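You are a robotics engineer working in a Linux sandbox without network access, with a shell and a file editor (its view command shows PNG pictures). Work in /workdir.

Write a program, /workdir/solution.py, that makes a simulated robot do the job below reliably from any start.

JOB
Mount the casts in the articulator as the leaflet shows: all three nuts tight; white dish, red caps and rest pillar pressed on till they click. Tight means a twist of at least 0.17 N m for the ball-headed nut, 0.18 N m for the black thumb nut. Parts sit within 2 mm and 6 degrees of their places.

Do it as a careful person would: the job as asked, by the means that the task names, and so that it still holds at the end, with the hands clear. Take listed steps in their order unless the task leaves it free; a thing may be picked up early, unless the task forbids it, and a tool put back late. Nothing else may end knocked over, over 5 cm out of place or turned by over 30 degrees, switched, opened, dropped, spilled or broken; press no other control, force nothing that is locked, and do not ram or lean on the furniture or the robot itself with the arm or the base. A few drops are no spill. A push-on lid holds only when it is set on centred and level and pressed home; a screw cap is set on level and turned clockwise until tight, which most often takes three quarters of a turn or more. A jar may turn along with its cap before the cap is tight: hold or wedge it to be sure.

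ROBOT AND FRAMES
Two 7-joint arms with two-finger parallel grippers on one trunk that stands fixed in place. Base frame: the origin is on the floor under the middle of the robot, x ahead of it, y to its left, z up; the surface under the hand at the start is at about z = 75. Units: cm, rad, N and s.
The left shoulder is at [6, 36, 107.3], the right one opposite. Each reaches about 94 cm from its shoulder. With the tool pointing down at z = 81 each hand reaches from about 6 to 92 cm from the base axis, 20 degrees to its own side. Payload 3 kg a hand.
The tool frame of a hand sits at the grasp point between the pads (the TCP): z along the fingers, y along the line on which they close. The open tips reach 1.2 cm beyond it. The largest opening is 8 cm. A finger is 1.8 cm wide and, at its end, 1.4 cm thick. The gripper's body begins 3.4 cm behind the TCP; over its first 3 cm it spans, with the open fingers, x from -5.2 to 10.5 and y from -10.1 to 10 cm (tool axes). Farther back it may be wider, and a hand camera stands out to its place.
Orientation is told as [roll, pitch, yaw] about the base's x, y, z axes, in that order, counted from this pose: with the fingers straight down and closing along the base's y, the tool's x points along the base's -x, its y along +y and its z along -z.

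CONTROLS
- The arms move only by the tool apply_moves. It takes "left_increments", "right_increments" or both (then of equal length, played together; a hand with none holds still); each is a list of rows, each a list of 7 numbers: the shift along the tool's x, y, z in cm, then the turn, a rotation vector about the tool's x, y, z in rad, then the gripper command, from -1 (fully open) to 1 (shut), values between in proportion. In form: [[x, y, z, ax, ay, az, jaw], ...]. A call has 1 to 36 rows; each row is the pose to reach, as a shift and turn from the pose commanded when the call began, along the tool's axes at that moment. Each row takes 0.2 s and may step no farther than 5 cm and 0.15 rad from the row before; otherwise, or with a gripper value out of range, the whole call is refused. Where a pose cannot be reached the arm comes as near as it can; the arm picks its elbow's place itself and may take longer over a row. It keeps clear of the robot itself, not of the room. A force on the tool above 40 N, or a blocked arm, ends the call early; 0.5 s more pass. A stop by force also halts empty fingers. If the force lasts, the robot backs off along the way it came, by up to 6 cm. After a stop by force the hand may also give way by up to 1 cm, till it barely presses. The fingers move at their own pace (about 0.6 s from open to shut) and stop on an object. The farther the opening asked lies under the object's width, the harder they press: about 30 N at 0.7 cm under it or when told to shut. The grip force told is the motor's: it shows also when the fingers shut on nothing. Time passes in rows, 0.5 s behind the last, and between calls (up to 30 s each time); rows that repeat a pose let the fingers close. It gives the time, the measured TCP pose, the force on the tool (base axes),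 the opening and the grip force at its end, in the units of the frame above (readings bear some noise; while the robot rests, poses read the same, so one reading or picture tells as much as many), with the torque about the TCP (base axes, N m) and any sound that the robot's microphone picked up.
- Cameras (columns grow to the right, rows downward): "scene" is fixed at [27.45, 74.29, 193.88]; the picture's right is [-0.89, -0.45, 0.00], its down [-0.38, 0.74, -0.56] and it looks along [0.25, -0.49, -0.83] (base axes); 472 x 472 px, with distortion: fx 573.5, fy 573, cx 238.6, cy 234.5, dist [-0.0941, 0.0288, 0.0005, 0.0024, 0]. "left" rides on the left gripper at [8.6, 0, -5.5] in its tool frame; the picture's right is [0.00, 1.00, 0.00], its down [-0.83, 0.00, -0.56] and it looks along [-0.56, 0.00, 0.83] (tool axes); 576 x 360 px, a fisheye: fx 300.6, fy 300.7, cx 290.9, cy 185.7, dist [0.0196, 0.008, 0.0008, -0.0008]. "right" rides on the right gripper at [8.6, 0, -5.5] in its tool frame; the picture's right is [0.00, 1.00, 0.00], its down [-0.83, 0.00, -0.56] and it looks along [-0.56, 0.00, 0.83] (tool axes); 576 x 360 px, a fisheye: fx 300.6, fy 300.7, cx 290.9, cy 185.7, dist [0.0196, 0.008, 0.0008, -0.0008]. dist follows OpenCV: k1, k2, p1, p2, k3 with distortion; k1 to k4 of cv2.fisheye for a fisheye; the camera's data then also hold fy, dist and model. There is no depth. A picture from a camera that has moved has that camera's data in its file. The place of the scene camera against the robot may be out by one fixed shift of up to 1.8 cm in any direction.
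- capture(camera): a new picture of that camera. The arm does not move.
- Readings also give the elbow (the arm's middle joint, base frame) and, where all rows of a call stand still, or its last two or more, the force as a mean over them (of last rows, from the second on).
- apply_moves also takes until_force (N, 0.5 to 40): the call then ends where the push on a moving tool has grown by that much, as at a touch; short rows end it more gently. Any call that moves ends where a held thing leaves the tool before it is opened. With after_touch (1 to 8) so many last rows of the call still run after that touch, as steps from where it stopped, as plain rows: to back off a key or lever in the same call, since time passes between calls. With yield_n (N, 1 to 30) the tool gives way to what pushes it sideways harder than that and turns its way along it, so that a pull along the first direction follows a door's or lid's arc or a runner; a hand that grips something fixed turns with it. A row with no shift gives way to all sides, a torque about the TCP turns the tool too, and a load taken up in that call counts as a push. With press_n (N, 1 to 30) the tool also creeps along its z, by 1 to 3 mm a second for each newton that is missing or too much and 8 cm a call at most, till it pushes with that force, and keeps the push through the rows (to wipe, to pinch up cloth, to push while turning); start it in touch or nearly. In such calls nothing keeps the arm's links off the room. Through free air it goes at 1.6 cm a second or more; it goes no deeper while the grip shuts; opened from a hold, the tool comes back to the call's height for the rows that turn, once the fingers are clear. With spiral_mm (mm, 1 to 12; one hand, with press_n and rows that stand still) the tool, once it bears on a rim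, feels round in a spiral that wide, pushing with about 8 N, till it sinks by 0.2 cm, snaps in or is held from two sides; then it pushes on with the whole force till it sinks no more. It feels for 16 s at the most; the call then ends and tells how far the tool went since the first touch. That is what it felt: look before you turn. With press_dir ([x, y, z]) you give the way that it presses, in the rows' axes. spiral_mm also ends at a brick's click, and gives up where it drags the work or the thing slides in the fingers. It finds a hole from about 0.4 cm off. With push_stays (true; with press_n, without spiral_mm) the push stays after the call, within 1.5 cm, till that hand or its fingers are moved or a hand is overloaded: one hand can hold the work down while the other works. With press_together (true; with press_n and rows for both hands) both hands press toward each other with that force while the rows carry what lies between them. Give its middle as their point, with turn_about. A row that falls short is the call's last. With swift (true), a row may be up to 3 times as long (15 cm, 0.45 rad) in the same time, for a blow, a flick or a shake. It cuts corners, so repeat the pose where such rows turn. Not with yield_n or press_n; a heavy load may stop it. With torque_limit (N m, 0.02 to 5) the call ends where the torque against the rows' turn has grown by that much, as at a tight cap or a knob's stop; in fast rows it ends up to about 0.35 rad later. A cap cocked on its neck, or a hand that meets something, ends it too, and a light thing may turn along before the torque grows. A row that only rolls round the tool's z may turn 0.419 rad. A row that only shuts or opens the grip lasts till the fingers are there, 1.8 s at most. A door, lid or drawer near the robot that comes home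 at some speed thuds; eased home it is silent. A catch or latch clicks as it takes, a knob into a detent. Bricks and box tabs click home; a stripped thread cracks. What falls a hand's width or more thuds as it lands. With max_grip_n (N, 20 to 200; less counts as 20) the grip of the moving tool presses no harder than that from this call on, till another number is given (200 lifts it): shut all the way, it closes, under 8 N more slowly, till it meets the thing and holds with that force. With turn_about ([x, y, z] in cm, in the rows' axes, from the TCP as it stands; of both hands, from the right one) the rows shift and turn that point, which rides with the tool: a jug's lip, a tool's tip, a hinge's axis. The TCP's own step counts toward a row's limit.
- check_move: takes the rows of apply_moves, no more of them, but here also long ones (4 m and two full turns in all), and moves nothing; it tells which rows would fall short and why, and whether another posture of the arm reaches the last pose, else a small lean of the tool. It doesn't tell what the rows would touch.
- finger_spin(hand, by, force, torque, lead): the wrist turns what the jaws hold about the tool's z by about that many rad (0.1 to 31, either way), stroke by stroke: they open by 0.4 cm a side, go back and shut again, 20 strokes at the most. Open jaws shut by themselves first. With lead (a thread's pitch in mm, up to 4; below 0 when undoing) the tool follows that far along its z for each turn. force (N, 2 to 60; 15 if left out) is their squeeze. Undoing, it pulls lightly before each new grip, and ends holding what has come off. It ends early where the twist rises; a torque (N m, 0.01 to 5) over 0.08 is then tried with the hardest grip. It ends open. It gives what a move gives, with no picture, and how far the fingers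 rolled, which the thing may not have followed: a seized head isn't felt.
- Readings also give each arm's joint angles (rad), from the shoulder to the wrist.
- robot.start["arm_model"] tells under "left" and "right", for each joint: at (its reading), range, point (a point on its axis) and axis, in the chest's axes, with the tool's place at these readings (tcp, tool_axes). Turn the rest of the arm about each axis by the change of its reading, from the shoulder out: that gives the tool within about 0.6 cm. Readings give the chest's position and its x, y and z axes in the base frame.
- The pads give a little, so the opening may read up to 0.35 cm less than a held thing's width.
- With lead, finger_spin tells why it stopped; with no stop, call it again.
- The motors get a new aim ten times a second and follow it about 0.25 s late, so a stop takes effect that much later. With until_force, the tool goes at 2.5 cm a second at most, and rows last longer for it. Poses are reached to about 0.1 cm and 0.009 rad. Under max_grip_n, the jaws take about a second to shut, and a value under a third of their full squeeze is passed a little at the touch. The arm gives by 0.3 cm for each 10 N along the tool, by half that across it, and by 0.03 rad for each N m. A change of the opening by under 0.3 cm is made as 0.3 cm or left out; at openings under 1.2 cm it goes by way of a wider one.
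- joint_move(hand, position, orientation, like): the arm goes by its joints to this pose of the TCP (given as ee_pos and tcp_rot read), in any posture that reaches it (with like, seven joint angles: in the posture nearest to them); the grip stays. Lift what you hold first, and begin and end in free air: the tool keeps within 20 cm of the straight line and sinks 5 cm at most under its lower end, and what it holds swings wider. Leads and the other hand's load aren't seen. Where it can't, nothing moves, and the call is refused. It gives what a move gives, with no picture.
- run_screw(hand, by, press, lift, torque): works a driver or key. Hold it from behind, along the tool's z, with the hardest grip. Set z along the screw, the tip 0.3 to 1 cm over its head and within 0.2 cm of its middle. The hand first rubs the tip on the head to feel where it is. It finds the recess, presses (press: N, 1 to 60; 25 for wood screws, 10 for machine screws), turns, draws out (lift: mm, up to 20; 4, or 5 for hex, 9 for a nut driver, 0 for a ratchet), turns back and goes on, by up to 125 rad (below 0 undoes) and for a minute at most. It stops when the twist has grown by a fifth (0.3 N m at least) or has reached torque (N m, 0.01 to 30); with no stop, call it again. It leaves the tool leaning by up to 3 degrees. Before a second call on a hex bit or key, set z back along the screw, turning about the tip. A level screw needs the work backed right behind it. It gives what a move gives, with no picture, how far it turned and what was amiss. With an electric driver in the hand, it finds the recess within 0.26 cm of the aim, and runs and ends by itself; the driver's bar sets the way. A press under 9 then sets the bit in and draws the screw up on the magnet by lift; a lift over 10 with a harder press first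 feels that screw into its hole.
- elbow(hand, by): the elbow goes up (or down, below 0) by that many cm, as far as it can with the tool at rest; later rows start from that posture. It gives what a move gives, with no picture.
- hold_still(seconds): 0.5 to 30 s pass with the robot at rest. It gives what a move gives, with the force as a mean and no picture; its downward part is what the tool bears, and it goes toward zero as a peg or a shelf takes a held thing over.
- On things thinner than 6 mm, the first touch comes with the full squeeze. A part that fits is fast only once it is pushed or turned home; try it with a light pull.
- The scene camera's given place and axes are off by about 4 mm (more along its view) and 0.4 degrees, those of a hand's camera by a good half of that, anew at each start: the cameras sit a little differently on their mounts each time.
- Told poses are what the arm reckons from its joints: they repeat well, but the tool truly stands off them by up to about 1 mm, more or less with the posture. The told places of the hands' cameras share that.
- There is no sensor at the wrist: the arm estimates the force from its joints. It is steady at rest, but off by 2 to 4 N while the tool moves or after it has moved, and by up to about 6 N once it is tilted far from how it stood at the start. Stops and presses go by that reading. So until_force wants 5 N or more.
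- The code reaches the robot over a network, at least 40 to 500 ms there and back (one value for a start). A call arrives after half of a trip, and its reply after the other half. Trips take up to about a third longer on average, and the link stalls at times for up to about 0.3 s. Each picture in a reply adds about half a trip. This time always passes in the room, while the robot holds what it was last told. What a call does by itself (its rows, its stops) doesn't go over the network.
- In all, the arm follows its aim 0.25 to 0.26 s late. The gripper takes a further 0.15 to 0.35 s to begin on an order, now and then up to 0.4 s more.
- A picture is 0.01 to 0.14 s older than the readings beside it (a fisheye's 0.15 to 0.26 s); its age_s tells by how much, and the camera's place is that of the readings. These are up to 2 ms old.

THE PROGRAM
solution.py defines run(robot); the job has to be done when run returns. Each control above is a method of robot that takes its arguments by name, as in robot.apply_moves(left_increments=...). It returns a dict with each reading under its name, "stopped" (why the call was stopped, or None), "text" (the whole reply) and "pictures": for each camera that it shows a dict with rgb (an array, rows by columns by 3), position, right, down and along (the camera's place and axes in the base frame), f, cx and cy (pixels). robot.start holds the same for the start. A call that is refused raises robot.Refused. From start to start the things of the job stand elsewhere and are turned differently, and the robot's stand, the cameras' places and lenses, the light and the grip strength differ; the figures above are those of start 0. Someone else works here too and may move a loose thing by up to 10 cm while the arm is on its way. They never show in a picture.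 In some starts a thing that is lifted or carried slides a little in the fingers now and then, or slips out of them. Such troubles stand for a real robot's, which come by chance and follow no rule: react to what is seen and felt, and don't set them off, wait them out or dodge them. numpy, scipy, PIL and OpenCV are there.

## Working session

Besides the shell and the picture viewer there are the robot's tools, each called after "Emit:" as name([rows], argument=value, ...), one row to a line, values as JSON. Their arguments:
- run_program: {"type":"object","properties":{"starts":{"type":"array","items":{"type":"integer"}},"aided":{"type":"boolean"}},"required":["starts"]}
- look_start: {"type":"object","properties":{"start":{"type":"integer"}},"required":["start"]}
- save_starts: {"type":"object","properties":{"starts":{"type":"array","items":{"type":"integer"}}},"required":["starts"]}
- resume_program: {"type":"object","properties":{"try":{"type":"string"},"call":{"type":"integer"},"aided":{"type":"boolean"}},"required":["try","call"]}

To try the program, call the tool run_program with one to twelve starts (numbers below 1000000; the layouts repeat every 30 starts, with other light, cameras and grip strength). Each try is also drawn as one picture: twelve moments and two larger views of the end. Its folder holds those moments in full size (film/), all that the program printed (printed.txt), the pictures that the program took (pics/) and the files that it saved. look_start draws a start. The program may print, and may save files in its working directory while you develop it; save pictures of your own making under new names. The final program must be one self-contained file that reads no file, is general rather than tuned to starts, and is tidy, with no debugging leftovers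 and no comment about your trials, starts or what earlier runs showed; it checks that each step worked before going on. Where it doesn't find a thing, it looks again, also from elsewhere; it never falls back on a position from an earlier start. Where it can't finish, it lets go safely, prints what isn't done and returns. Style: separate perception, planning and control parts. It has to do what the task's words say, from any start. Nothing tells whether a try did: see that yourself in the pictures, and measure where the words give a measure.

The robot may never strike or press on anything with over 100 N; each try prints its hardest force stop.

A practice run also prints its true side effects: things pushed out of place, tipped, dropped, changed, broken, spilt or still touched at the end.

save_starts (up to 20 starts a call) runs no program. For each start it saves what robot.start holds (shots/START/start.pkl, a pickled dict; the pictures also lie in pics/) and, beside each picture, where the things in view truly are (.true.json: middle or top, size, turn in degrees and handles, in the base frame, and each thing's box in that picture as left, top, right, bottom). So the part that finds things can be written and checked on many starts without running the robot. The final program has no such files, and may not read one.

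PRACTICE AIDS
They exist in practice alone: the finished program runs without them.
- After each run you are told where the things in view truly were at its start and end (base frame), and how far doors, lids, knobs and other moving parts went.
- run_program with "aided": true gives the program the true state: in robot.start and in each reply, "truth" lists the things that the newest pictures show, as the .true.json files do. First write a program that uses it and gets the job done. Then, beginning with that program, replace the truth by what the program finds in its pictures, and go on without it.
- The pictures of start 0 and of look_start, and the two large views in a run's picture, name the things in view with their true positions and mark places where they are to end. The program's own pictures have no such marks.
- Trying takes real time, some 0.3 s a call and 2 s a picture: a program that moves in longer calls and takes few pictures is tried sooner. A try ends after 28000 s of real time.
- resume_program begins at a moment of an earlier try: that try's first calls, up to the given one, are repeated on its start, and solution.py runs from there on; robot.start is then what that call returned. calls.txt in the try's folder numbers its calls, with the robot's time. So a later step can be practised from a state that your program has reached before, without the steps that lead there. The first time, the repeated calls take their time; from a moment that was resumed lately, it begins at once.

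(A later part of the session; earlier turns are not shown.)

```bash
cd /workdir; ls; ls src dev runs | head -300; wc -l src/*; cat dev/build.sh; cat dev/hooks.py; cat dev/options.txt
```

```text
__pycache__
dev
pics
runs
shots
solution.py
src
start0
view
dev:
base.py
build.sh
cam.py
drops.py
e.py
e40.py
e41.py
e42.py
e43.py
e44.py
e45.py
e46.py
e47.py
e48.py
ed.py
err_left.pkl
errs.pkl
final_027.py
final_029.py
hooks.py
ikfit.py
jp.py
leaf.py
lg.sh
lib.py
meas1.py
meas2.py
meas3.py
meas4.py
meas5.py
mont.py
options.txt
p1.py
p10.py
p11.py
p12.py
p13.py
p14.py
p15.py
p16.py
p17.py
p18.py
p19.py
p2.py
p20.py
p3.py
p4.py
p5.py
p6.py
p7.py
p8.py
p9.py
pl.py
recorder.py
sm.py
synth.py
t1.py
t10.py
t11.py
t12.py
t13.py
t14.py
t15.py
t16.py
t17.py
t18.py
t19.py
t2.py
t20.py
t21.py
t22.py
t23.py
t24.py
t25.py
t26.py
t27.py
t28.py
t29.py
t3.py
t30.py
t31.py
t32.py
t33.py
t34.py
t35.py
t36.py
t4.py
t40.py
t41.py
t42.py
t43.py
t44.py
t45.py
t46.py
t47.py
t48.py
t49.py
t5.py
t50.py
t51.py
t52.py
t53.py
t6.py
t7.py
t8.py
t9.py
truth.py
x_back.py
x_phys.py
x_survey.py

runs:
002_start1
004_start1
005_start1
006_start12
006_start3
007_start1
008_start30
008_start31
008_start32
008_start33
008_start34
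008_start35
009_start22
010_start22
011_start22
012_start1
012_start22
012_start24
012_start26
013_start24
014_start22
015_start22
016_start22
017_start1
017_start22
017_start24
017_start35
018_start42
018_start45
018_start60
018_start65
019_start2
019_start4
019_start6
019_start7
020_start10
020_start11
020_start13
020_start14
020_start16
020_start17
020_start8
020_start9
021_start13
021_start6
021_start7
021_start8
022_start103
022_start111
022_start97
022_start98
023_start103
023_start110
023_start93
023_start96
025_start101
025_start105
025_start108
025_start109
025_start113
025_start115
025_start92
025_start94
026_start116
026_start117
026_start118
026_start119
026_start122
026_start128
026_start131
026_start139
027_start150
027_start151
027_start155
027_start157
027_start159
027_start160
027_start162
027_start164
027_start166
027_start167
027_start172
027_start174
028_start160
029_start182
029_start183
029_start185
029_start186
029_start189
029_start190
029_start193
029_start195
029_start198
029_start200
029_start203
029_start206

src:
00_head.py
10_geometry.py
20_parts.py
30_camera.py
35_desk.py
40_finder.py
50_kinematics.py
55_plan.py
60_arm.py
70_lookout.py
80_handler.py
90_job.py
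    15 src/00_head.py
   285 src/10_geometry.py
   271 src/20_parts.py
   276 src/30_camera.py
   167 src/35_desk.py
   403 src/40_finder.py
   254 src/50_kinematics.py
   388 src/55_plan.py
   181 src/60_arm.py
   163 src/70_lookout.py
   318 src/80_handler.py
   210 src/90_job.py
  2931 total
#!/bin/bash
# build.sh [dev files...]: concatenates src/*.py and the given dev files into solution.py
cd /workdir; cat src/*.py > solution.py
if [ $# -gt 0 ]; then python3 -c "print('OPTIONS =', repr(open('dev/options.txt').read()))" >> solution.py; cat "$@" >> solution.py; fi
python3 -m py_compile solution.py && wc -l solution.py

# ---- development hooks: logging and checkpoints
import os, functools
KINDS = {k.name: k for k in [LOWER] + [s.kind for s in LEAFLET]}
TRUE = {'ball-headed nut':NUT,'black thumb nut':THUMB_NUT,'blue mounted cast':BLUE_CAST,'blue mounting plate':BLUE_PLATE,'cross brace':BRACE,'incisal pin':PIN,'lower articulator frame':LOWER,'orange mounting plate':ORANGE_PLATE,'red joint cap':CAP,'red wax bite':WAX,'square post':POST,'upper articulator frame':UPPER,'white incisal dish':DISH,'yellow mounted cast':YELLOW_CAST}
JOB = PRESS = None
def ps(p): return f'[{p[0,3]:.2f} {p[1,3]:.2f} {p[2,3]:.2f} y{yaw_of(p)/DEG:.1f} t{tilt_of(p)/DEG:.1f}]'
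def dp(a, b): return f'{np.round(a[:3,3]-b[:3,3],2).tolist()} {np.round(turn_of(a[:3,:3]@b[:3,:3].T)/DEG,1).tolist()}'
def after(owner, name):
    def deco(note):
        old = owner[name] if isinstance(owner, dict) else getattr(owner, name)
        @functools.wraps(old)
        def new(*a, **k):
            t = time.time(); r = old(*a, **k); note(r, time.time() - t, *a, **k); return r
        owner.__setitem__(name, new) if isinstance(owner, dict) else setattr(owner, name, new)
    return deco
def truth_near(kind, point, r=3):
    for _, _, reply in JOB.arms[0].robot.calls[::-1]:
        if reply.get('truth'):
            return [(t['centre'], t['yaw'], t['tilt']) for t in reply['truth'] if TRUE.get(t['name'], PILLAR) is kind and np.linalg.norm(np.subtract(t['centre'], point)) < r]
    return ''
def held():
    h = JOB.handler
    return ps(inverse(h.scene.frame.pose) @ h.load.pose) if h and h.load else ''
G = globals()
@after(G, 'find_scene')
def _(r, t, pictures): log('scene', f'{t:.0f}s', r and (round(r.desk.front), round(r.desk.right)), r and ' | '.join(f'{p.kind.name[:8]} {p.rating:.2f} {p.middle[0]:.0f},{p.middle[1]:.0f}' + (f' t{tilt_of(p.pose)/DEG:.0f}' if tilt_of(p.pose) > .1 else '') for p in r.others()))
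@after(G, 'choose_site')
def _(r, t, arms, scene): log('site', f'{t:.0f}s', ps(scene.frame.pose), '->', ps(r))
@after(G, 'part_in_the_way')
def _(r, t, arms, scene): log('in the way', f'{t:.0f}s', r and r.kind.name)
@after(Finder, 'find')
def _(r, t, self, kind, expected=None, thorough=False):
    if JOB and JOB.scene: log('  find', kind.name, f'{t:.1f}s', r and f'{r.rating:.2f} {ps(r.pose)} mid {r.middle.round(2).tolist()}', r and expected is not None and np.linalg.norm(r.middle - apply(expected, kind.shape.middle)), r and truth_near(kind, r.middle))
def _plan(r, t, self, *a, **k):
    if r is None: return log('  plan none', f'{t:.1f}s')
    a, b = self.part.pose @ r.grasp, r.target @ r.grasp
    log('  plan', f'{t:.1f}s', r.arm.name, 'direct' if r.settled is None else f'stop {ps(r.target)}->{ps(r.settled)}', 'open', float(r.opening), 'at', r.grasp[:3, 3], 'lean', np.arccos(-a[2, 2]) / DEG, np.arccos(-b[2, 2]) / DEG, 'yaw', yaw_of(a[:3, :3] @ DOWN.T) / DEG, yaw_of(b[:3, :3] @ DOWN.T) / DEG)
after(Planner, 'direct')(_plan); after(Planner, 'stopover')(_plan)
@after(G, 'shove_for')
def _(r, t, *a): log('  shove', f'{t:.1f}s', r and (r.arm.name, ps(r.start), ps(r.end)))
@after(Lookout, 'recheck')
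def _(r, t, self, arm, part, pictures): log('  recheck', part.rating, part.middle, ps(part.pose))
@after(Handler, 'pick')
def _(r, t, self, part, move, pictures): log('  picked', move.arm.opening, move.arm._reading('finger_force'), 'hold-plan', dp(self.load.hold, inverse(move.grasp)))
@after(G, 'fit_held')
def _(r, t, kind, hold, picture):
    new = inverse(picture.tool) @ r.pose; m = pose_at(kind.shape.middle); log('  held', f'{r.score:.2f} g{r.growth*100:.1f}', dp(new @ m, hold @ m), truth_near(kind, (r.pose @ m)[:3, 3]), (r.pose @ m)[:3, 3])
@after(G, 'fit_articulator')
def _(r, t, scene, pictures, guess):
    if guess is scene.frame.pose: log('  frame', f'{r.score:.2f} seen {r.seen:.2f}', dp(r.pose, guess), ps(r.pose))
@after(G, 'fit_seat')
def _(r, t, scene, seat, pictures): log('  seat', f'{r.score:.2f} n{r.count}', ps(inverse(scene.frame.pose) @ r.pose))
@after(G, 'fit_mounted')
def _(r, t, scene, step, place, pictures):
    kind = step.kind; tr = truth_near(kind, apply(scene.frame.pose @ r.pose, kind.shape.middle)); log('  mounted', f'{r.score:.2f} n{r.count} g{r.growth*100:.1f}', ps(r.pose), 'meant', ps(place), [(apply(inverse(scene.frame.pose), c).round(2).tolist(), y, ti) for c, y, ti in tr])
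@after(Arm, 'hover')
def _(r, t, self, goal): log('  hover', dp(self.pose, goal), self._reading('force'))
@after(Arm, 'lower')
def _(r, t, self, goal, **k): log('  lower', r, dp(self.pose, goal), held(), self._reading('force'))
@after(Arm, 'press')
def _(r, t, self, force, poses=None, **k): log('  press', force, list(k), r, held(), f'{self.pose[2,3]:.2f}', self._reading('force'), self._reading('moment'), [l for l in self.reply['text'].split('\n') if not l.startswith(('left', 'right', 'chest', 't:', 'truth', 'stopped'))])
@after(Arm, 'call')
def _(r, t, self, control, **k):
    if control != 'apply_moves': log('  ' + control, r['stopped'], r.get('fingers rolled'), ps(inverse(JOB.scene.frame.pose) @ self.pose @ pose_at([0, 0, 0], DOWN)) if JOB.scene else '', self.opening, self._reading('force'))
    elif r['stopped'] and not {'until_force', 'press_n'} & set(k): log('  STOP', r['stopped'], ps(self.pose))
    if r.get('heard'): log('  HEARD', r['heard'])
    global PRESS
    p = r.get('hardest press of base, trunk or arm so far')
    if p and p != PRESS: PRESS = p; log('  ARMPRESS', p, self.name, ps(self.pose), self._reading('elbow'))
@after(Lookout, 'calibrate')
def _(r, t, self, arm): log('calibrated', arm.name, arm.camera.mount_error[:3, 3], turn_of(arm.camera.mount_error) / DEG)
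_free = Job.free_hands
def free_hands(self):
    e = __import__('sys').exc_info()[1]; log('!! SETBACK' if e else 'end', repr(e)); _free(self)
Job.free_hands = free_hands
def freeze(job):
    pp = lambda L: [(p.kind.name, p.pose, p.rating) for p in L]; s = job.scene; d = s.desk
    return dict(start={**job.arms[0].robot.start}, cams=[(a.camera.mount_error, a.camera.table_tone, a.jaw, a.parked) for a in job.arms], desk=(d.front, d.right, d.left, d.mats, d.leaflet, d.rough), frame=s.frame.pose, loose=pp(s.loose), mounted=pp(s.mounted), holders=s.holders, count=Recorder.count)
def thaw(S):
    pp = lambda L: [Part(KINDS[n], p, r) for n, p, r in L]
    return Scene(Desk(*S['desk']), Part(LOWER, S['frame'], .5), pp(S['loose']), pp(S['mounted']), S['holders'], S['frame'])
OPT = dict(l.split(None, 1) for l in OPTIONS.splitlines() if l.strip())
_carry = Handler.carry
DROPS = eval(OPT.get('drop', '{}'))
def carry(self, tool):
    name, arm = self.load.part.kind.name, self.load.move.arm
    if DROPS.get(name) and DROPS[name].pop(0):
        rng = np.random.default_rng(int(abs(arm.pose[0, 3]) * 1000)); share = rng.uniform(0.2, 0.65)
        mid = shifted(arm.pose, share * (tool - arm.pose)[:3, 3] * [1, 1, 0] + UP); obs = obstacles_of(self.scene, self.load.part)
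        while not obs.admit(mid, arm.opening, 1.0, self.load.body): mid = shifted(mid, UP)
        arm.travel(mid, obs, self.load.body)
        if self.load.part.kind.slender: arm.go([mid @ pose_at([0, 0, 0], about_y(-0.3))], rest=1)
        arm.set_jaws(self.load.move.width + 1.5); arm.set_jaws(0); log('  INJECTED drop', name, ps(mid))
    _carry(self, tool)
Handler.carry = carry
def work(self):
    global JOB; JOB = self
    if 'resume' in OPT:
        S = RESUMED; Recorder.count = S['count']; self.scene = self.lookout.scene = thaw(S); self.handler = Handler(self.lookout); self.fastener = Fastener(self.scene)
        for a, c in zip(self.arms, S['cams']): a.call('hold_still', seconds=.5); a.camera.mount_error, a.camera.table_tone, a.jaw, a.parked = c
    else:
        self.persist(self.start); self.persist(self.set_up)
    exec(OPT.get('exec', ''), globals())
    while len(self.scene.mounted) < int(OPT.get('stop', 17)):
        n = len(self.scene.mounted); pickle.dump(freeze(self), open(f'state{n}.pkl', 'wb')); log(f'== {n}', LEAFLET[n].kind.name, 't', self.arms[0].robot.now)
        if str(n) in OPT.get('skip', '').split() or (n == 12 and DROPS.get('fakepin')): self.scene.mounted.append(Part(LEAFLET[n].kind, pose_at(LEAFLET[n].place))); continue
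        self.persist(self.mount, LEAFLET[n])
    pickle.dump(freeze(self), open(f'state{len(self.scene.mounted)}.pkl', 'wb')); log('== 17 plumb t', self.arms[0].robot.now)
    if DROPS.get('fakepin'): self.scene.loose.clear()
    if len(self.scene.mounted) == 17: self.persist(self.plumb_pin)
    log('== finished', 't', self.arms[0].robot.now)
Job.work = work
_run = run
def run(robot):
    global RESUMED
    RESUMED = pickle.load(open(OPT['resume'], 'rb')) if 'resume' in OPT else None
    DROPS.update(eval(OPT.get('dropmap', '{}')).get(tuple(robot.start['left_ee_pos']), {})); log('drops', DROPS)
    _run(Recorder(robot, RESUMED and RESUMED['start']))
```

```bash
cd /workdir; cat dev/e48.py; cat dev/recorder.py; cat dev/sm.py
```

```text
from ed import sub
sub('src/40_finder.py','''    def find(self, kind, expected=None, thorough=False):
''','''    def as_expected(self, part, expected):
        """A part on its side, turned end for end if it was expected so and the pictures hardly tell its ends apart."""
        if expected is None or abs(expected[2, 2]) > 0.3 or expected[:3, 2] @ part.pose[:3, 2] > -0.7:
            return part
        other = self.judge(part.kind, flipped(part.kind, part.pose))
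        return other if other.rating > 0.85 * part.rating else part

    def find(self, kind, expected=None, thorough=False):
''')
sub('src/40_finder.py','''        best = self.right_way_round(max(parts, key=lambda part: part.rating))
''','''        best = max(parts, key=lambda part: part.rating)
        best = self.right_way_round(best) if kind.ends else self.as_expected(best, expected)
''')
sub('src/40_finder.py','''        if kind.ends is None or part.in_holder:
''','''        if part.in_holder:
''')
sub('src/40_finder.py','''    def mount(self, part, place):
''','''    def is_perched(self, part):
        """Whether a loose part is thought to lie on the articulator rather than on the desk."""
        lowest = apply(part.pose, part.kind.shape.corners)[:, 2].min()
        return lowest > MAT_Z + 0.5 and np.linalg.norm((part.middle - self.frame.middle)[:2]) < 9

    def mount(self, part, place):
''')
sub('src/40_finder.py','''def offset_from(kind, fit, place):
''','''def find_perched(scene, part, pictures):
    """A loose part as it lies on the articulator, about where it is thought to be."""
    kind, blockers = part.kind, [other.blocker for other in scene.articulator()]
    guesses = [shifted(part.pose, lift * UP) for lift in (0.0, -0.5, 0.6, 1.3)]
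    guesses += [turned_about(guesses[2], turn([*axis, 0]), part.middle) for axis in circle(0.8 / kind.shape.radius, sides=4)]
    fit = max((fit_shape(kind.shape, guess, pictures, belief([0.5, 0.5, 0.3], 0.1), blockers, COARSE + FINE[1:], limit=200)
               for guess in guesses), key=lambda fit: fit.score)
    return Part(kind, fit.pose, fit.score * colour_agreement(kind, fit.pose, pictures, [p.clear for p in pictures]))


def offset_from(kind, fit, place):
''')
sub('src/70_lookout.py','''            return None
        finder = self.finder(pictures, part)
''','''            return None
        if self.scene.is_perched(part):
            found = find_perched(self.scene, part, pictures)
            if found.rating >= TRUSTED:
                return found
        finder = self.finder(pictures, part)
''')
sub('src/80_handler.py','''        self.lookout.recheck(arm, part, pictures)
''','''        if not self.scene.is_perched(part):
            self.lookout.recheck(arm, part, pictures)
''')
sub('src/80_handler.py','''    origin: np.ndarray      # the tool's pose when it was taken
''','''    origin: np.ndarray      # the tool's pose when it was taken
    seat: np.ndarray = None  # where it would lie if it fell into its place, in the lower frame's axes
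''')
sub('src/80_handler.py','''    def give_up_load(self):
        """Sets the load on whatever is under it, if it is still held. It is next looked for on the desk there."""
        load, arm, kind = self.load, self.load.move.arm, self.load.part.kind
        if not load.lost:
            arm.lower(shifted(arm.pose, (TABLE_Z - arm.pose[2, 3]) * UP), step=0.5)
        place = apply(load.pose, kind.shape.middle)
        load.part.pose = pose_at([*place[:2], self.scene.desk.level(place)]) @ kind.rests[-1 if kind.slender else 0]
''','''    def landing(self):
        """Where the load would come to rest if it fell now: in its seat, or else on the desk."""
        load, kind, frame = self.load, self.load.part.kind, self.scene.frame.pose
        if load.seat is not None and np.linalg.norm((frame @ load.seat - load.pose)[:2, 3]) < 2.5:
            return frame @ load.seat
        place = apply(load.pose, kind.shape.middle)
        return pose_at([*place[:2], self.scene.desk.level(place)]) @ kind.rests[-1 if kind.slender else 0]

    def give_up_load(self):
        """Sets the load on whatever is under it, if it is still held. It is next looked for there."""
        load, arm = self.load, self.load.move.arm
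        if not load.lost:
            arm.lower(shifted(arm.pose, (TABLE_Z - arm.pose[2, 3]) * UP), step=0.5)
        load.part.pose = self.landing()
''')
sub('src/80_handler.py','''        turned[:3, 3] = 0
''','''        turned[:3, 3] = 0
        load.seat = shifted(self.scene.place_of(step) @ turned, UP * (step.entry if step.twist or step.clicks else 0.0))
''')


import pickle, time
_log = open('log.txt', 'a')
_t0 = time.time()
def log(*a):
    print(f'[{Recorder.count} {time.time() - _t0:.0f}s]', *[np.round(x, 2).tolist() if isinstance(x, (np.ndarray, np.floating)) else round(x, 2) if isinstance(x, float) else x for x in a], file=_log, flush=True)

class Recorder:
    """Development only: keeps every call and reply."""
    count = 0
    def __init__(self, robot, start=None):
        self._robot, self.start, self.Refused, self.calls, self.now = robot, start or robot.start, robot.Refused, [], 0
        self._file = open('calls.pks', 'wb'); pickle.dump(self.start, self._file)
    def __getattr__(self, name):
        if name.startswith('__'): raise AttributeError(name)
        def call(**kw):
            r = getattr(self._robot, name)(**kw)
            Recorder.count += 1; self.now = r.get('t', self.now)
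            self.calls = self.calls[-30:] + [(name, kw, r)]
            pickle.dump((Recorder.count, name, kw, r), self._file); self._file.flush()
            return r
        return call
"""compact summary of runs: sm.py run..."""
import sys, re, glob
for run in [r for a in sys.argv[1:] for r in sorted(glob.glob(f'/workdir/runs/{a}*'))]:
    try: L = open(run + '/log.txt').read().splitlines()
    except OSError: print(run, 'no log'); continue
    out = []
    for l in L:
        m = re.match(r'\[(\d+) (\d+)s\] +(.*)', l)
        if not m: continue
        k, t, s = m.groups()
        if s.startswith('=='): out.append(f"|{s.split()[1]}@{k}")
        elif s.startswith('!!'): out.append(f"\n  !!{k} {s[11:].replace('Setback(', '').replace('the ', '')[:110]}\n")
        elif s.startswith('end') and 'None' not in s: out.append(f'\n  {s[:200]}')
        elif s.startswith('STOP'): out.append(f'STOP{k}({s[5:60]})')
        elif s.startswith('ARMPRESS'): out.append(f'\n  {k} {s}\n')
        elif s.startswith('finger_spin'):
            m = re.match(r'finger_spin (.*?) ([\d.]+|None) \[', s); out.append(('T' if 'torque' in m[1] else 's' if m[1] == 'None' else f'<{m[1][:30]}>') + m[2][:4])
        elif s.startswith('joint_move'): out.append('J')
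        elif s.startswith('HEARD'): out.append(s[6:])
        elif s.startswith('plan') and ' stop ' in s: out.append('stop') if out[-1] != 'stop' else 0
        elif s.startswith('plan none'): pass
        elif s.startswith('press') and 'spiral' in s: out.append('spiral')
        elif s.startswith('press') and not s.startswith(('press 7', 'press 20')): out.append('p' + s.split()[1])
        elif s.startswith('in the way') and 'None' not in s: out.append('way:' + s.split(None, 4)[4])
        elif s.startswith('scene'):
            low = [p.strip() for p in s.split(')', 1)[-1].split('|') if re.search(r' 0\.[012]\d ', p)]; out.append(f'scene{low}')
        elif s.startswith('find') and (re.search(r's 0\.[012]\d ', s) or 'None' in s[:40]): out.append(f"lowfind{k}:{re.search(r's (0.[0-9]+|None)', s)[1]}")
    print(run.split('/')[-1], L[-1].split(']')[0], ' '.join(out).replace('J J', 'JJ').replace('J J', 'JJ'))
```

```bash
cd /workdir; cat src/80_handler.py src/90_job.py
```

```text
# =============================================================================
# Control: handling the parts
# =============================================================================

@dataclass
class Load:
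    """A part in the fingers."""
    part: Part
    move: Move
    hold: np.ndarray        # its pose in the tool's axes
    origin: np.ndarray      # the tool's pose when it was taken
    seat: np.ndarray = None  # where it would lie if it fell into its place, in the lower frame's axes

    @property
    def pose(self):
        return self.move.arm.pose @ self.hold

    @property
    def body(self):
        return self.part.kind.shape, self.hold

    @property
    def lost(self):
        arm = self.move.arm
        return arm.opening < max(self.move.width - 0.6, 0.15) or arm.grip_force < 5


@dataclass
class Fitting:
    """A part that has been put into the articulator, and is yet to be made fast and checked."""
    step: Step
    part: Part
    arm: Arm
    place: np.ndarray       # in the lower frame's axes
    yaw: float              # of the tool when the part met its seat
    fast: bool = False      # whether it has clicked, or has been turned tight
    squared: bool = False   # whether the plate that the thumb nut holds has been set square


class Handler:
    """Picks parts up, sets them down and puts them into the articulator."""

    SEATED = 0.27           # how far over its place a part may stop and count as seated

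    def __init__(self, lookout):
        self.lookout, self.scene, self.load = lookout, lookout.scene, None

    def pick(self, part, move, pictures):
        arm, kind = move.arm, part.kind
        clearance = apply(part.pose, kind.shape.corners)[:, 2].max() + 2.6 - (part.pose @ move.grasp)[2, 3]
        arm.aim_jaws(move.opening)
        arm.travel(raised(part.pose @ move.grasp, clearance), obstacles_of(self.scene))
        if not self.scene.is_perched(part):
            self.lookout.recheck(arm, part, pictures)
        tool = part.pose @ move.grasp
        arm.hover(raised(tool, clearance - 0.7))
        if arm.lower(tool, step=0.5, force=10) and gap_between(arm.pose, tool)[0] > 0.35:
            arm.go([raised(tool, clearance)])
            raise Setback(f'the fingers met something over the {kind.name}')
        arm.set_jaws(0.0, max_grip_n=kind.squeeze)
        if abs(arm.opening - move.width) > 0.45:
            arm.set_jaws(move.opening)
            arm.go([raised(tool, clearance)])
            raise Setback(f'the fingers did not close right on the {kind.name}')
        hold = inverse(arm.pose) @ part.pose
        hold[1, 3] -= apply(hold, move.grasp[:3, 3])[1]
        self.load = Load(part, move, hold, arm.pose)
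        arm.go([shifted(arm.pose, UP * (3.6 if part.in_holder else 1.5))], step=1.0)

    def shove(self, part, shove):
        arm = shove.arm
        self.lookout.park(but=arm)
        arm.aim_jaws(0.0)
        arm.travel(shifted(shove.start, 5 * UP), obstacles_of(self.scene))
        arm.hover(shifted(shove.start, 3.5 * UP))
        if not arm.lower(shove.start, step=0.5):
            arm.lower(shove.end, step=0.5)
            part.pose = shifted(part.pose, (arm.pose - shove.start)[:3, 3] * [1, 1, 0])
        arm.rise(5.0)

    def check_grip(self):
        if self.load.lost:
            raise Setback(f'the {self.load.part.kind.name} has slipped out of the fingers')

    def carry(self, tool):
        self.check_grip()
        self.load.move.arm.travel(tool, obstacles_of(self.scene, self.load.part), self.load.body)
        self.check_grip()

    def let_go(self):
        """Opens the fingers, and takes them up clear of the part."""
        load, arm = self.load, self.load.move.arm
        load.part.pose = load.pose
        arm.set_jaws(min(8.0, load.move.width + RELEASE_SPARE))
        self.load = None
        arm.rise(apply(load.part.pose, load.part.kind.shape.corners)[:, 2].max() + 4.5 - arm.pose[2, 3])

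    def set_down(self, tool, settled, sag=0.0):
        """Lowers the load, at this pose of the tool, till it stands. It may hang lower by the sag."""
        part, arm = self.load.part, self.load.move.arm
        self.carry(shifted(tool, UP * (sag + (3.8 if part.in_holder else 1.5))))
        arm.lower(shifted(tool, -0.8 * UP), step=0.3, force=7)
        self.let_go()
        part.pose = settled

    def put_back(self):
        """Takes the load back to where it lay. One that has slipped may have been caught again at its very end."""
        load, arm = self.load, self.load.move.arm
        settled, sag = load.origin @ load.hold, 0.0
        if load.lost:
            arm.set_jaws(0.0)
            load.move = replace(load.move, width=arm.opening)
            self.check_grip()
            sag = FINGERTIP - apply(load.hold, load.part.kind.shape.corners)[:, 2].min()
            load.hold = shifted(load.hold, sag * UP)
        self.set_down(load.origin, settled, sag)

    def landing(self):
        """Where the load would come to rest if it fell now: in its seat, or else on the desk."""
        load, kind, frame = self.load, self.load.part.kind, self.scene.frame.pose
        if load.seat is not None and np.linalg.norm((frame @ load.seat - load.pose)[:2, 3]) < 2.5:
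            return frame @ load.seat
        place = apply(load.pose, kind.shape.middle)
        return pose_at([*place[:2], self.scene.desk.level(place)]) @ kind.rests[-1 if kind.slender else 0]

    def give_up_load(self):
        """Sets the load on whatever is under it, if it is still held. It is next looked for there."""
        load, arm = self.load, self.load.move.arm
        if not load.lost:
            arm.lower(shifted(arm.pose, (TABLE_Z - arm.pose[2, 3]) * UP), step=0.5)
        load.part.pose = self.landing()
        self.load = None
        arm.set_jaws(min(8.0, load.move.width + RELEASE_SPARE))
        arm.rise(3.0)

    def tool_for(self, step, turned, lift=0.0):
        """The tool's pose that holds the load this far over its place."""
        return shifted(self.scene.frame.pose @ self.scene.place_of(step) @ turned @ inverse(self.load.hold), UP * lift)

    def height_over(self, step):
        return apply(inverse(self.scene.frame.pose), self.load.pose[:3, 3])[2] - step.place[2]

    def sight(self, step, turned):
        """Brings the load over its place, and measures both the load and the place on the way down."""
        load, arm, frame, seen = self.load, self.load.move.arm, self.scene.frame, []
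        high = max(step.entry + 4, TABLE_Z + 11 - self.tool_for(step, turned)[2, 3])
        lifts, gripped = [high, step.entry + 0.9], load.hold
        for _ in range(5):
            lift = lifts.pop(0)
            if seen:
                arm.go([self.tool_for(step, turned, lift)], step=2.0, rest=1)
                self.check_grip()
            else:
                self.carry(self.tool_for(step, turned, lift))
            picture, before = arm.picture(), frame.pose
            fit = fit_held(step.kind, gripped, picture)
            if fit.score < 0.6 * FITTING or shows_hollow(step.kind, flipped(step.kind, fit.pose), [picture]):
                raise Setback(f'the {step.kind.name} has turned in the fingers')
            load.hold = inverse(picture.tool) @ fit.pose
            if gap_between(load.hold, gripped)[0] > 0.25:
                gripped = load.hold
            seen.append(picture.masked(step.kind.shape, fit.pose))
            if not self.lookout.track(seen, self.scene.seat_of(step)):
                lifts, seen = [high + 10, high, step.entry + 0.9], []
            elif gap_between(before, frame.pose)[0] > 1.0:
                lifts, seen = [high, step.entry + 0.9], []
            elif not lifts:
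                return
        frame.rating = 0.0
        raise Setback('the articulator is not where it was')

    def insert(self, step):
        """Brings the load into its seat, or onto its thread, where the fingers still hold it."""
        load, arm = self.load, self.load.move.arm
        turned = squared(inverse(self.scene.frame.pose) @ load.move.target, 0.0)
        turned[:3, 3] = 0
        load.seat = shifted(self.scene.place_of(step) @ turned, UP * (step.entry if step.twist or step.clicks else 0.0))
        for shift in (0.0, 0.0, 0.15, -0.15):
            self.sight(step, turned)
            if step.twist and tilt_of(load.hold @ pose_at([0, 0, 0], DOWN)) > 5 * DEG:
                raise Setback(f'the {step.kind.name} sits askew in the fingers')
            goal = shifted(self.tool_for(step, turned), shift * unit(arm.pose[:3, 0] * [1, 1, 0]))
            arm.hover(shifted(goal, UP * (step.entry + 0.3)))
            arm.clicked = False
            arm.lower(shifted(goal, -0.4 * UP), step=0.2 if step.entry < 3 else 0.35)
            self.check_grip()
            if self.height_over(step) < step.entry + 0.35 if step.twist else self.feel_home(step):
                return Fitting(step, load.part, arm, self.scene.place_of(step) @ turned, arm.yaw)
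            arm.go([shifted(arm.pose, UP * (step.entry + 1.5 - self.height_over(step)))], step=1.0)
        raise Setback(f'the {step.kind.name} did not go into its place')

    def feel_home(self, step):
        """Works a load that has stopped short down into its seat. Returns whether it is there."""
        arm, limit = self.load.move.arm, self.SEATED + 0.1 * step.clicks
        for _ in range(3):
            height = self.height_over(step)
            if height > limit and not arm.clicked:
                arm.press(10, [arm.aim] * 3, spiral_mm=3)
            if self.height_over(step) > height - 0.15:
                break
        return arm.clicked or self.height_over(step) <= limit


class Fastener:
    """Presses, screws and rights parts that sit in the articulator."""

    THREAD_PITCH = 0.125
    NUT_LEVEL = 1.75        # of the TCP over a nut's place: the fingertips stay clear of what the nut clamps
    ROCKING = 6 * DEG       # of the upper frame, when its hinge end is pressed
    SPIN_HOLD = 66.0        # squeeze times width, in N cm: the pads slip on a nut soon after it is tight

    def __init__(self, scene):
        self.scene = scene

    def over(self, fitting, height, turned=0.0):
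        """The tool on the part's axis, this far over its place."""
        return tool_pose(apply(self.scene.frame.pose @ fitting.place, height * UP), fitting.yaw + turned)

    def across(self, arm, place, bearing):
        """The tool at a place of the articulator, with its pads closing along a bearing of the lower frame."""
        frame = self.scene.frame.pose
        tools = np.array([tool_pose(apply(frame, place), yaw_of(frame) + bearing + side * np.pi / 2) for side in (1, -1)])
        return tools[np.argmin(arm.kinematics.strain(tools) + 0.1 * np.abs(arm.kinematics.estimate(tools)[1] - arm.joints[6]))]

    def come_to(self, arm, tool, opening):
        arm.aim_jaws(opening)
        arm.travel(shifted(tool, 3.5 * UP), obstacles_of(self.scene))
        arm.settle(tool)

    def twist(self, arm, tool, width, *angles):
        """Grips a part at this pose, turns it through these anticlockwise angles and lets go. Returns whether the pads met it."""
        self.come_to(arm, tool, width + 1.2)
        arm.set_jaws(0.0, max_grip_n=200)
        met = width / 3 < arm.opening < width + 0.45
        if met:
            stations = [turned_about(arm.aim, about_z(angle), tool[:3, 3]) for angle in angles]
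            for station in stations:
                arm.follow([station], spin=0.05, rest=1)
        arm.set_jaws(max(width, arm.opening) + RELEASE_SPARE)
        arm.rise(3.5)
        return met

    def press_home(self, fitting):
        """Pushes harder and harder till the part clicks; the last push is the hardest that the arm allows.

        The upper frame rocks backward under the push, so the hand leans along with it.
        """
        arm, frame = fitting.arm, self.scene.frame.pose
        for force, lean in ((20, 0), (25, self.ROCKING * (fitting.step.seat is UPPER)), (30, 0)):
            if not arm.clicked:
                leaning = turned_about(arm.aim, turn(-lean * frame[:3, 0]), apply(frame, fitting.step.place))
                arm.press(force, [blend(arm.aim, leaning, min(row / 3, 1)) for row in range(1, 9)])
        if not arm.clicked:
            arm.lower(shifted(arm.pose, -2.0 * UP), step=0.06, force=33)
        fitting.fast = arm.clicked

    def poke_home(self, fitting):
        """The same with the shut fingertips on top of the part."""
        arm, top = fitting.arm, fitting.step.kind.shape.corners[:, 2].max() + FINGERTIP
        self.come_to(arm, self.over(fitting, top + fitting.step.entry + 0.5), 0.0)
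        if arm.lower(self.over(fitting, top - 1.0)):
            self.press_home(fitting)
        arm.rise(4.5)

    def start_thread(self, fitting):
        """Turns the nut that the fingers hold under a light push, so that the thread takes it."""
        arm, axis = fitting.arm, self.over(fitting, 0.0)[:3, 3]
        arm.press(7, [arm.aim] * 3)
        angles = [*np.linspace(0, FIRST_TURN, 26)[1:], FIRST_TURN]
        arm.press(7, [turned_about(arm.aim, about_z(-angle), axis) for angle in angles], torque_limit=0.3)

    def restart_thread(self, fitting):
        """Turns a nut that the thread has not taken back, and starts it anew."""
        arm, height, width = fitting.arm, fitting.step.entry + 1.1, fitting.step.kind.grips[0].width
        self.come_to(arm, self.over(fitting, height, -FIRST_TURN), width + 1.2)
        arm.set_jaws(0.0, max_grip_n=200)
        arm.follow([self.over(fitting, height, angle) for angle in np.linspace(-FIRST_TURN, 0, 3)])
        self.start_thread(fitting)
        arm.set_jaws(width + RELEASE_SPARE)
        arm.rise(4.5)

    def screw_down(self, fitting):
        """Spins a nut that is started on its thread till its twist is well over what is asked.

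        Weak pads slip before that; the last rounds then make sure of a smaller margin.
        """
        arm, step, tool = fitting.arm, fitting.step, self.over(fitting, self.NUT_LEVEL)
        width = step.kind.grips[0].width
        self.come_to(arm, tool, width + 1.2)
        for margin in (1.45, 1.45, 1.45, 1.3, 1.1, 1.1):
            arm.settle(tool)
            stopped = arm.spin(4 * np.pi, self.SPIN_HOLD / width, margin * step.twist, self.THREAD_PITCH)
            if stopped:
                break
        fitting.fast = 'torque' in (stopped or '')
        arm.set_jaws(width + 1.2)
        arm.rise(5.0)

    def square_plate(self, fitting):
        """Undoes the thumb nut a little, and turns back the orange plate, which the thread drags to the end of its play.

        The nut may take the plate along as it comes loose, so the plate goes nearly to the other end and then a little back.
        """
        arm, plate = fitting.arm, apply(self.scene.mounted_part(ORANGE_PLATE).pose, 1.35 * UP)
        fitting.fast = False
        fitting.squared = (
            self.twist(arm, self.over(fitting, self.NUT_LEVEL - 0.15, -1.5), THUMB_NUT.grips[0].width, 50 * DEG)
            and self.twist(arm, self.across(arm, plate, 0.0), ORANGE_PLATE.grips[0].width, 11 * DEG, 7 * DEG))
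        if not fitting.squared:
            raise Setback('the orange plate could not be set square')

    def plumb(self, arm, step):
        """Sets the pin upright in its guide: the pads square its head one way, then the other. Returns whether they met it."""
        grip = step.kind.grips[0]
        head = apply(self.scene.place_of(step), grip.point) + 0.45 * UP
        return all(self.twist(arm, self.across(arm, head, bearing), grip.width) for bearing in (np.pi / 2, 0.0))


# =============================================================================
# The job
# =============================================================================

class Job:
    """Goes through the leaflet, and tries again where a step goes wrong."""

    ATTEMPTS = 8

    def __init__(self, robot):
        self.refused = robot.Refused
        self.arms = [Arm(robot, 'left'), Arm(robot, 'right')]
        self.lookout = Lookout(self.arms)
        self.scene = self.handler = self.fastener = self.fitting = None
        self.shunned = []       # grasps that have failed on a part as it lies now

    def persist(self, action, *arguments):
        """Carries the action out, starting it afresh after each setback."""
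        self.shunned = []
        for arm in self.arms:
            arm.balks = 0
        for _ in range(self.ATTEMPTS):
            try:
                return action(*arguments)
            except (Setback, self.refused) as setback:
                reason = str(setback)
                print(f'Trying again: {reason}.')
                self.free_hands()
                self.park([arm for arm in self.arms if arm.balks])
        raise Failure(reason)

    def free_hands(self):
        """Puts back what is still held."""
        handler = self.handler
        if handler and handler.load:
            try:
                handler.put_back()
            except (Setback, self.refused):
                handler.give_up_load()

    def park(self, arms):
        for arm in arms:
            try:
                arm.park(self.scene and obstacles_of(self.scene))
            except (Setback, self.refused) as setback:
                print(f'The {arm.name} arm is not parked: {setback}.')

    def take(self, part, plan, clearing=True):
        """Looks at the part and picks it up for the move that `plan` asks of a planner. Returns that move."""
        def move_of(arms):
            return plan(Planner(arms, self.scene, part, self.shunned))

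        if part.rating < TRUSTED:
            self.lookout.search(part)
        move = move_of(self.arms)
        for _ in range(2):
            arm = move.arm if move else self.arms[int(part.middle[1] < 0)]
            pictures = self.lookout.inspect(arm, part, part.pose @ move.grasp if move else arm.pose)
            move = move_of([arm]) or move_of(self.arms)
            if move and move.arm is arm:
                self.shunned.append((arm.name, (part.pose @ move.grasp)[:3, :3]))
                self.handler.pick(part, move, pictures)
                self.shunned.pop()
                return move
        if clearing:
            self.make_room(part, plan)
        raise Setback(f'the hands had no room to move the {part.kind.name}')

    def make_room(self, part, plan):
        """Moves away the loose part that shuts this one in, or else pushes this one into the open."""
        blocker = part_that_blocks(self.arms, self.scene, part, plan)
        shove = None if blocker or part.in_holder else shove_for(self.arms, self.scene, part)
        if blocker:
            self.move_aside(blocker, clearing=False)
        elif shove:
            self.handler.shove(part, shove)

    def move_aside(self, part, clearing=True):
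        self.stop_over(self.take(part, Planner.stopover, clearing))

    def stop_over(self, move):
        self.handler.set_down(move.target @ move.grasp, move.settled)
        self.shunned = []

    def start(self):
        self.lookout.survey()
        self.scene = self.lookout.scene
        self.handler, self.fastener = Handler(self.lookout), Fastener(self.scene)

    def set_up(self):
        """Step 1: the lower frame stands where both arms reach it, with room around it."""
        scene = self.scene
        if scene.frame.rating < TRUSTED:
            self.lookout.search(scene.frame)
        site = scene.site = choose_site(self.arms, scene)
        for _ in scene.loose:
            part = part_in_the_way(self.arms, scene)
            if part is None:
                break
            self.move_aside(part)
        if site is not scene.frame.pose:
            move = self.take(scene.frame, lambda planner: planner.direct(site))
            self.handler.set_down(move.target @ move.grasp, site)
        for arm in sorted(self.arms, key=lambda arm: arm.parked):
            self.lookout.calibrate(arm)
        if gap_between(scene.frame.pose, site)[0] > 2.5:
            raise Setback('the lower frame does not stand where it should')

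    def fetch(self, step):
        """Takes up a part for the step, by way of the desk where it has to be turned upright or handed over."""
        scene = self.scene
        parts = [part for part in scene.loose if part.kind is step.kind]
        part = min(parts, key=lambda part: (part.rating < TRUSTED, np.linalg.norm(part.middle - scene.frame.middle)))
        for stops in range(6):
            scene.site = scene.frame.pose
            place = shifted(scene.site @ scene.place_of(step), -PRESS_GIVE * step.clicks * UP)
            move = self.take(part, lambda planner: planner.toward(place, step.twist > 0, stops))
            if move.settled is None:
                return
            self.stop_over(move)
        raise Setback(f'the {step.kind.name} could not be turned upright')

    def put_in(self, step):
        self.fetch(step)
        self.fitting = self.handler.insert(step)
        try:
            if step.twist:
                self.fastener.start_thread(self.fitting)
            elif step.clicks:
                self.fastener.press_home(self.fitting)
        finally:
            self.handler.let_go()

    def mount(self, step):
        """Puts the step's part in, makes it fast and checks it."""
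        scene, fastener = self.scene, self.fastener
        if scene.frame.rating < TRUSTED:
            self.lookout.relocate()
        if not self.fitting:
            self.put_in(step)
        fitting = self.fitting
        if step.twist:
            fastener.screw_down(fitting)
        elif step.clicks and not fitting.fast:
            fastener.poke_home(fitting)
        fit = self.lookout.measure_mounted(fitting.arm, step, fitting.part, fitting.place)
        if not self.is_done(fitting, fit):
            self.prepare_retry(fitting, fit)
            raise Setback(f'the {step.kind.name} is not home')
        if step.kind is THUMB_NUT and not fitting.squared:
            fastener.square_plate(fitting)
            return self.mount(step)
        measured = blend(fitting.place, fit.pose, 0.5 * sits_right(step.kind, fit, fitting.place))
        scene.mount(fitting.part, squared(measured, step.place[2]))
        self.fitting = None

    @staticmethod
    def is_done(fitting, fit):
        step, right = fitting.step, sits_right(fitting.step.kind, fit, fitting.place)
        if step.twist:
            return fitting.fast and (right or fit.score < FITTING)
        return fitting.fast if step.clicks else right

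    def prepare_retry(self, fitting, fit):
        """A nut that sits on its thread stays there to be turned on; any other part is to be taken up again."""
        step = fitting.step
        aside, height = offset_from(step.kind, fit, fitting.place)
        if not (step.twist and fit.score > FITTING and aside < 0.5):
            fitting.part.pose, self.fitting = self.scene.frame.pose @ fit.pose, None
        elif height > step.entry - 0.15:
            self.fastener.restart_thread(fitting)

    def plumb_pin(self):
        """Pressing on the hinge rocks the upper frame, which leaves the pin askew or throws it out."""
        scene, step = self.scene, next(step for step in LEAFLET if step.kind is PIN)
        if scene.loose:
            self.mount(step)
        arm = min(self.arms, key=lambda arm: arm.parked)
        above = self.fastener.across(arm, np.add(step.place, 16 * UP), np.pi / 2)
        if not self.lookout.track([self.lookout.look_from(arm, above)], scene.seat_of(step)):
            self.lookout.relocate()
            raise Setback('the articulator was not where it had been')
        if not self.fastener.plumb(arm, step):
            scene.unmount(PIN)
            raise Setback('the pin is not in its guide')

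    def work(self):
        self.persist(self.start)
        self.persist(self.set_up)
        for step in LEAFLET:
            self.persist(self.mount, step)
        self.persist(self.plumb_pin)

    def withdraw(self):
        self.free_hands()
        self.park(self.arms)


def run(robot):
    job = Job(robot)
    try:
        job.work()
        print('The casts are mounted.')
    except Failure as failure:
        left = [each.kind.name for each in (job.scene.loose if job.scene else LEAFLET)]
        print(f'Stopped: {failure}. Not done: {", ".join(left) or "setting the pin plumb"}.')
    finally:
        job.withdraw()
```

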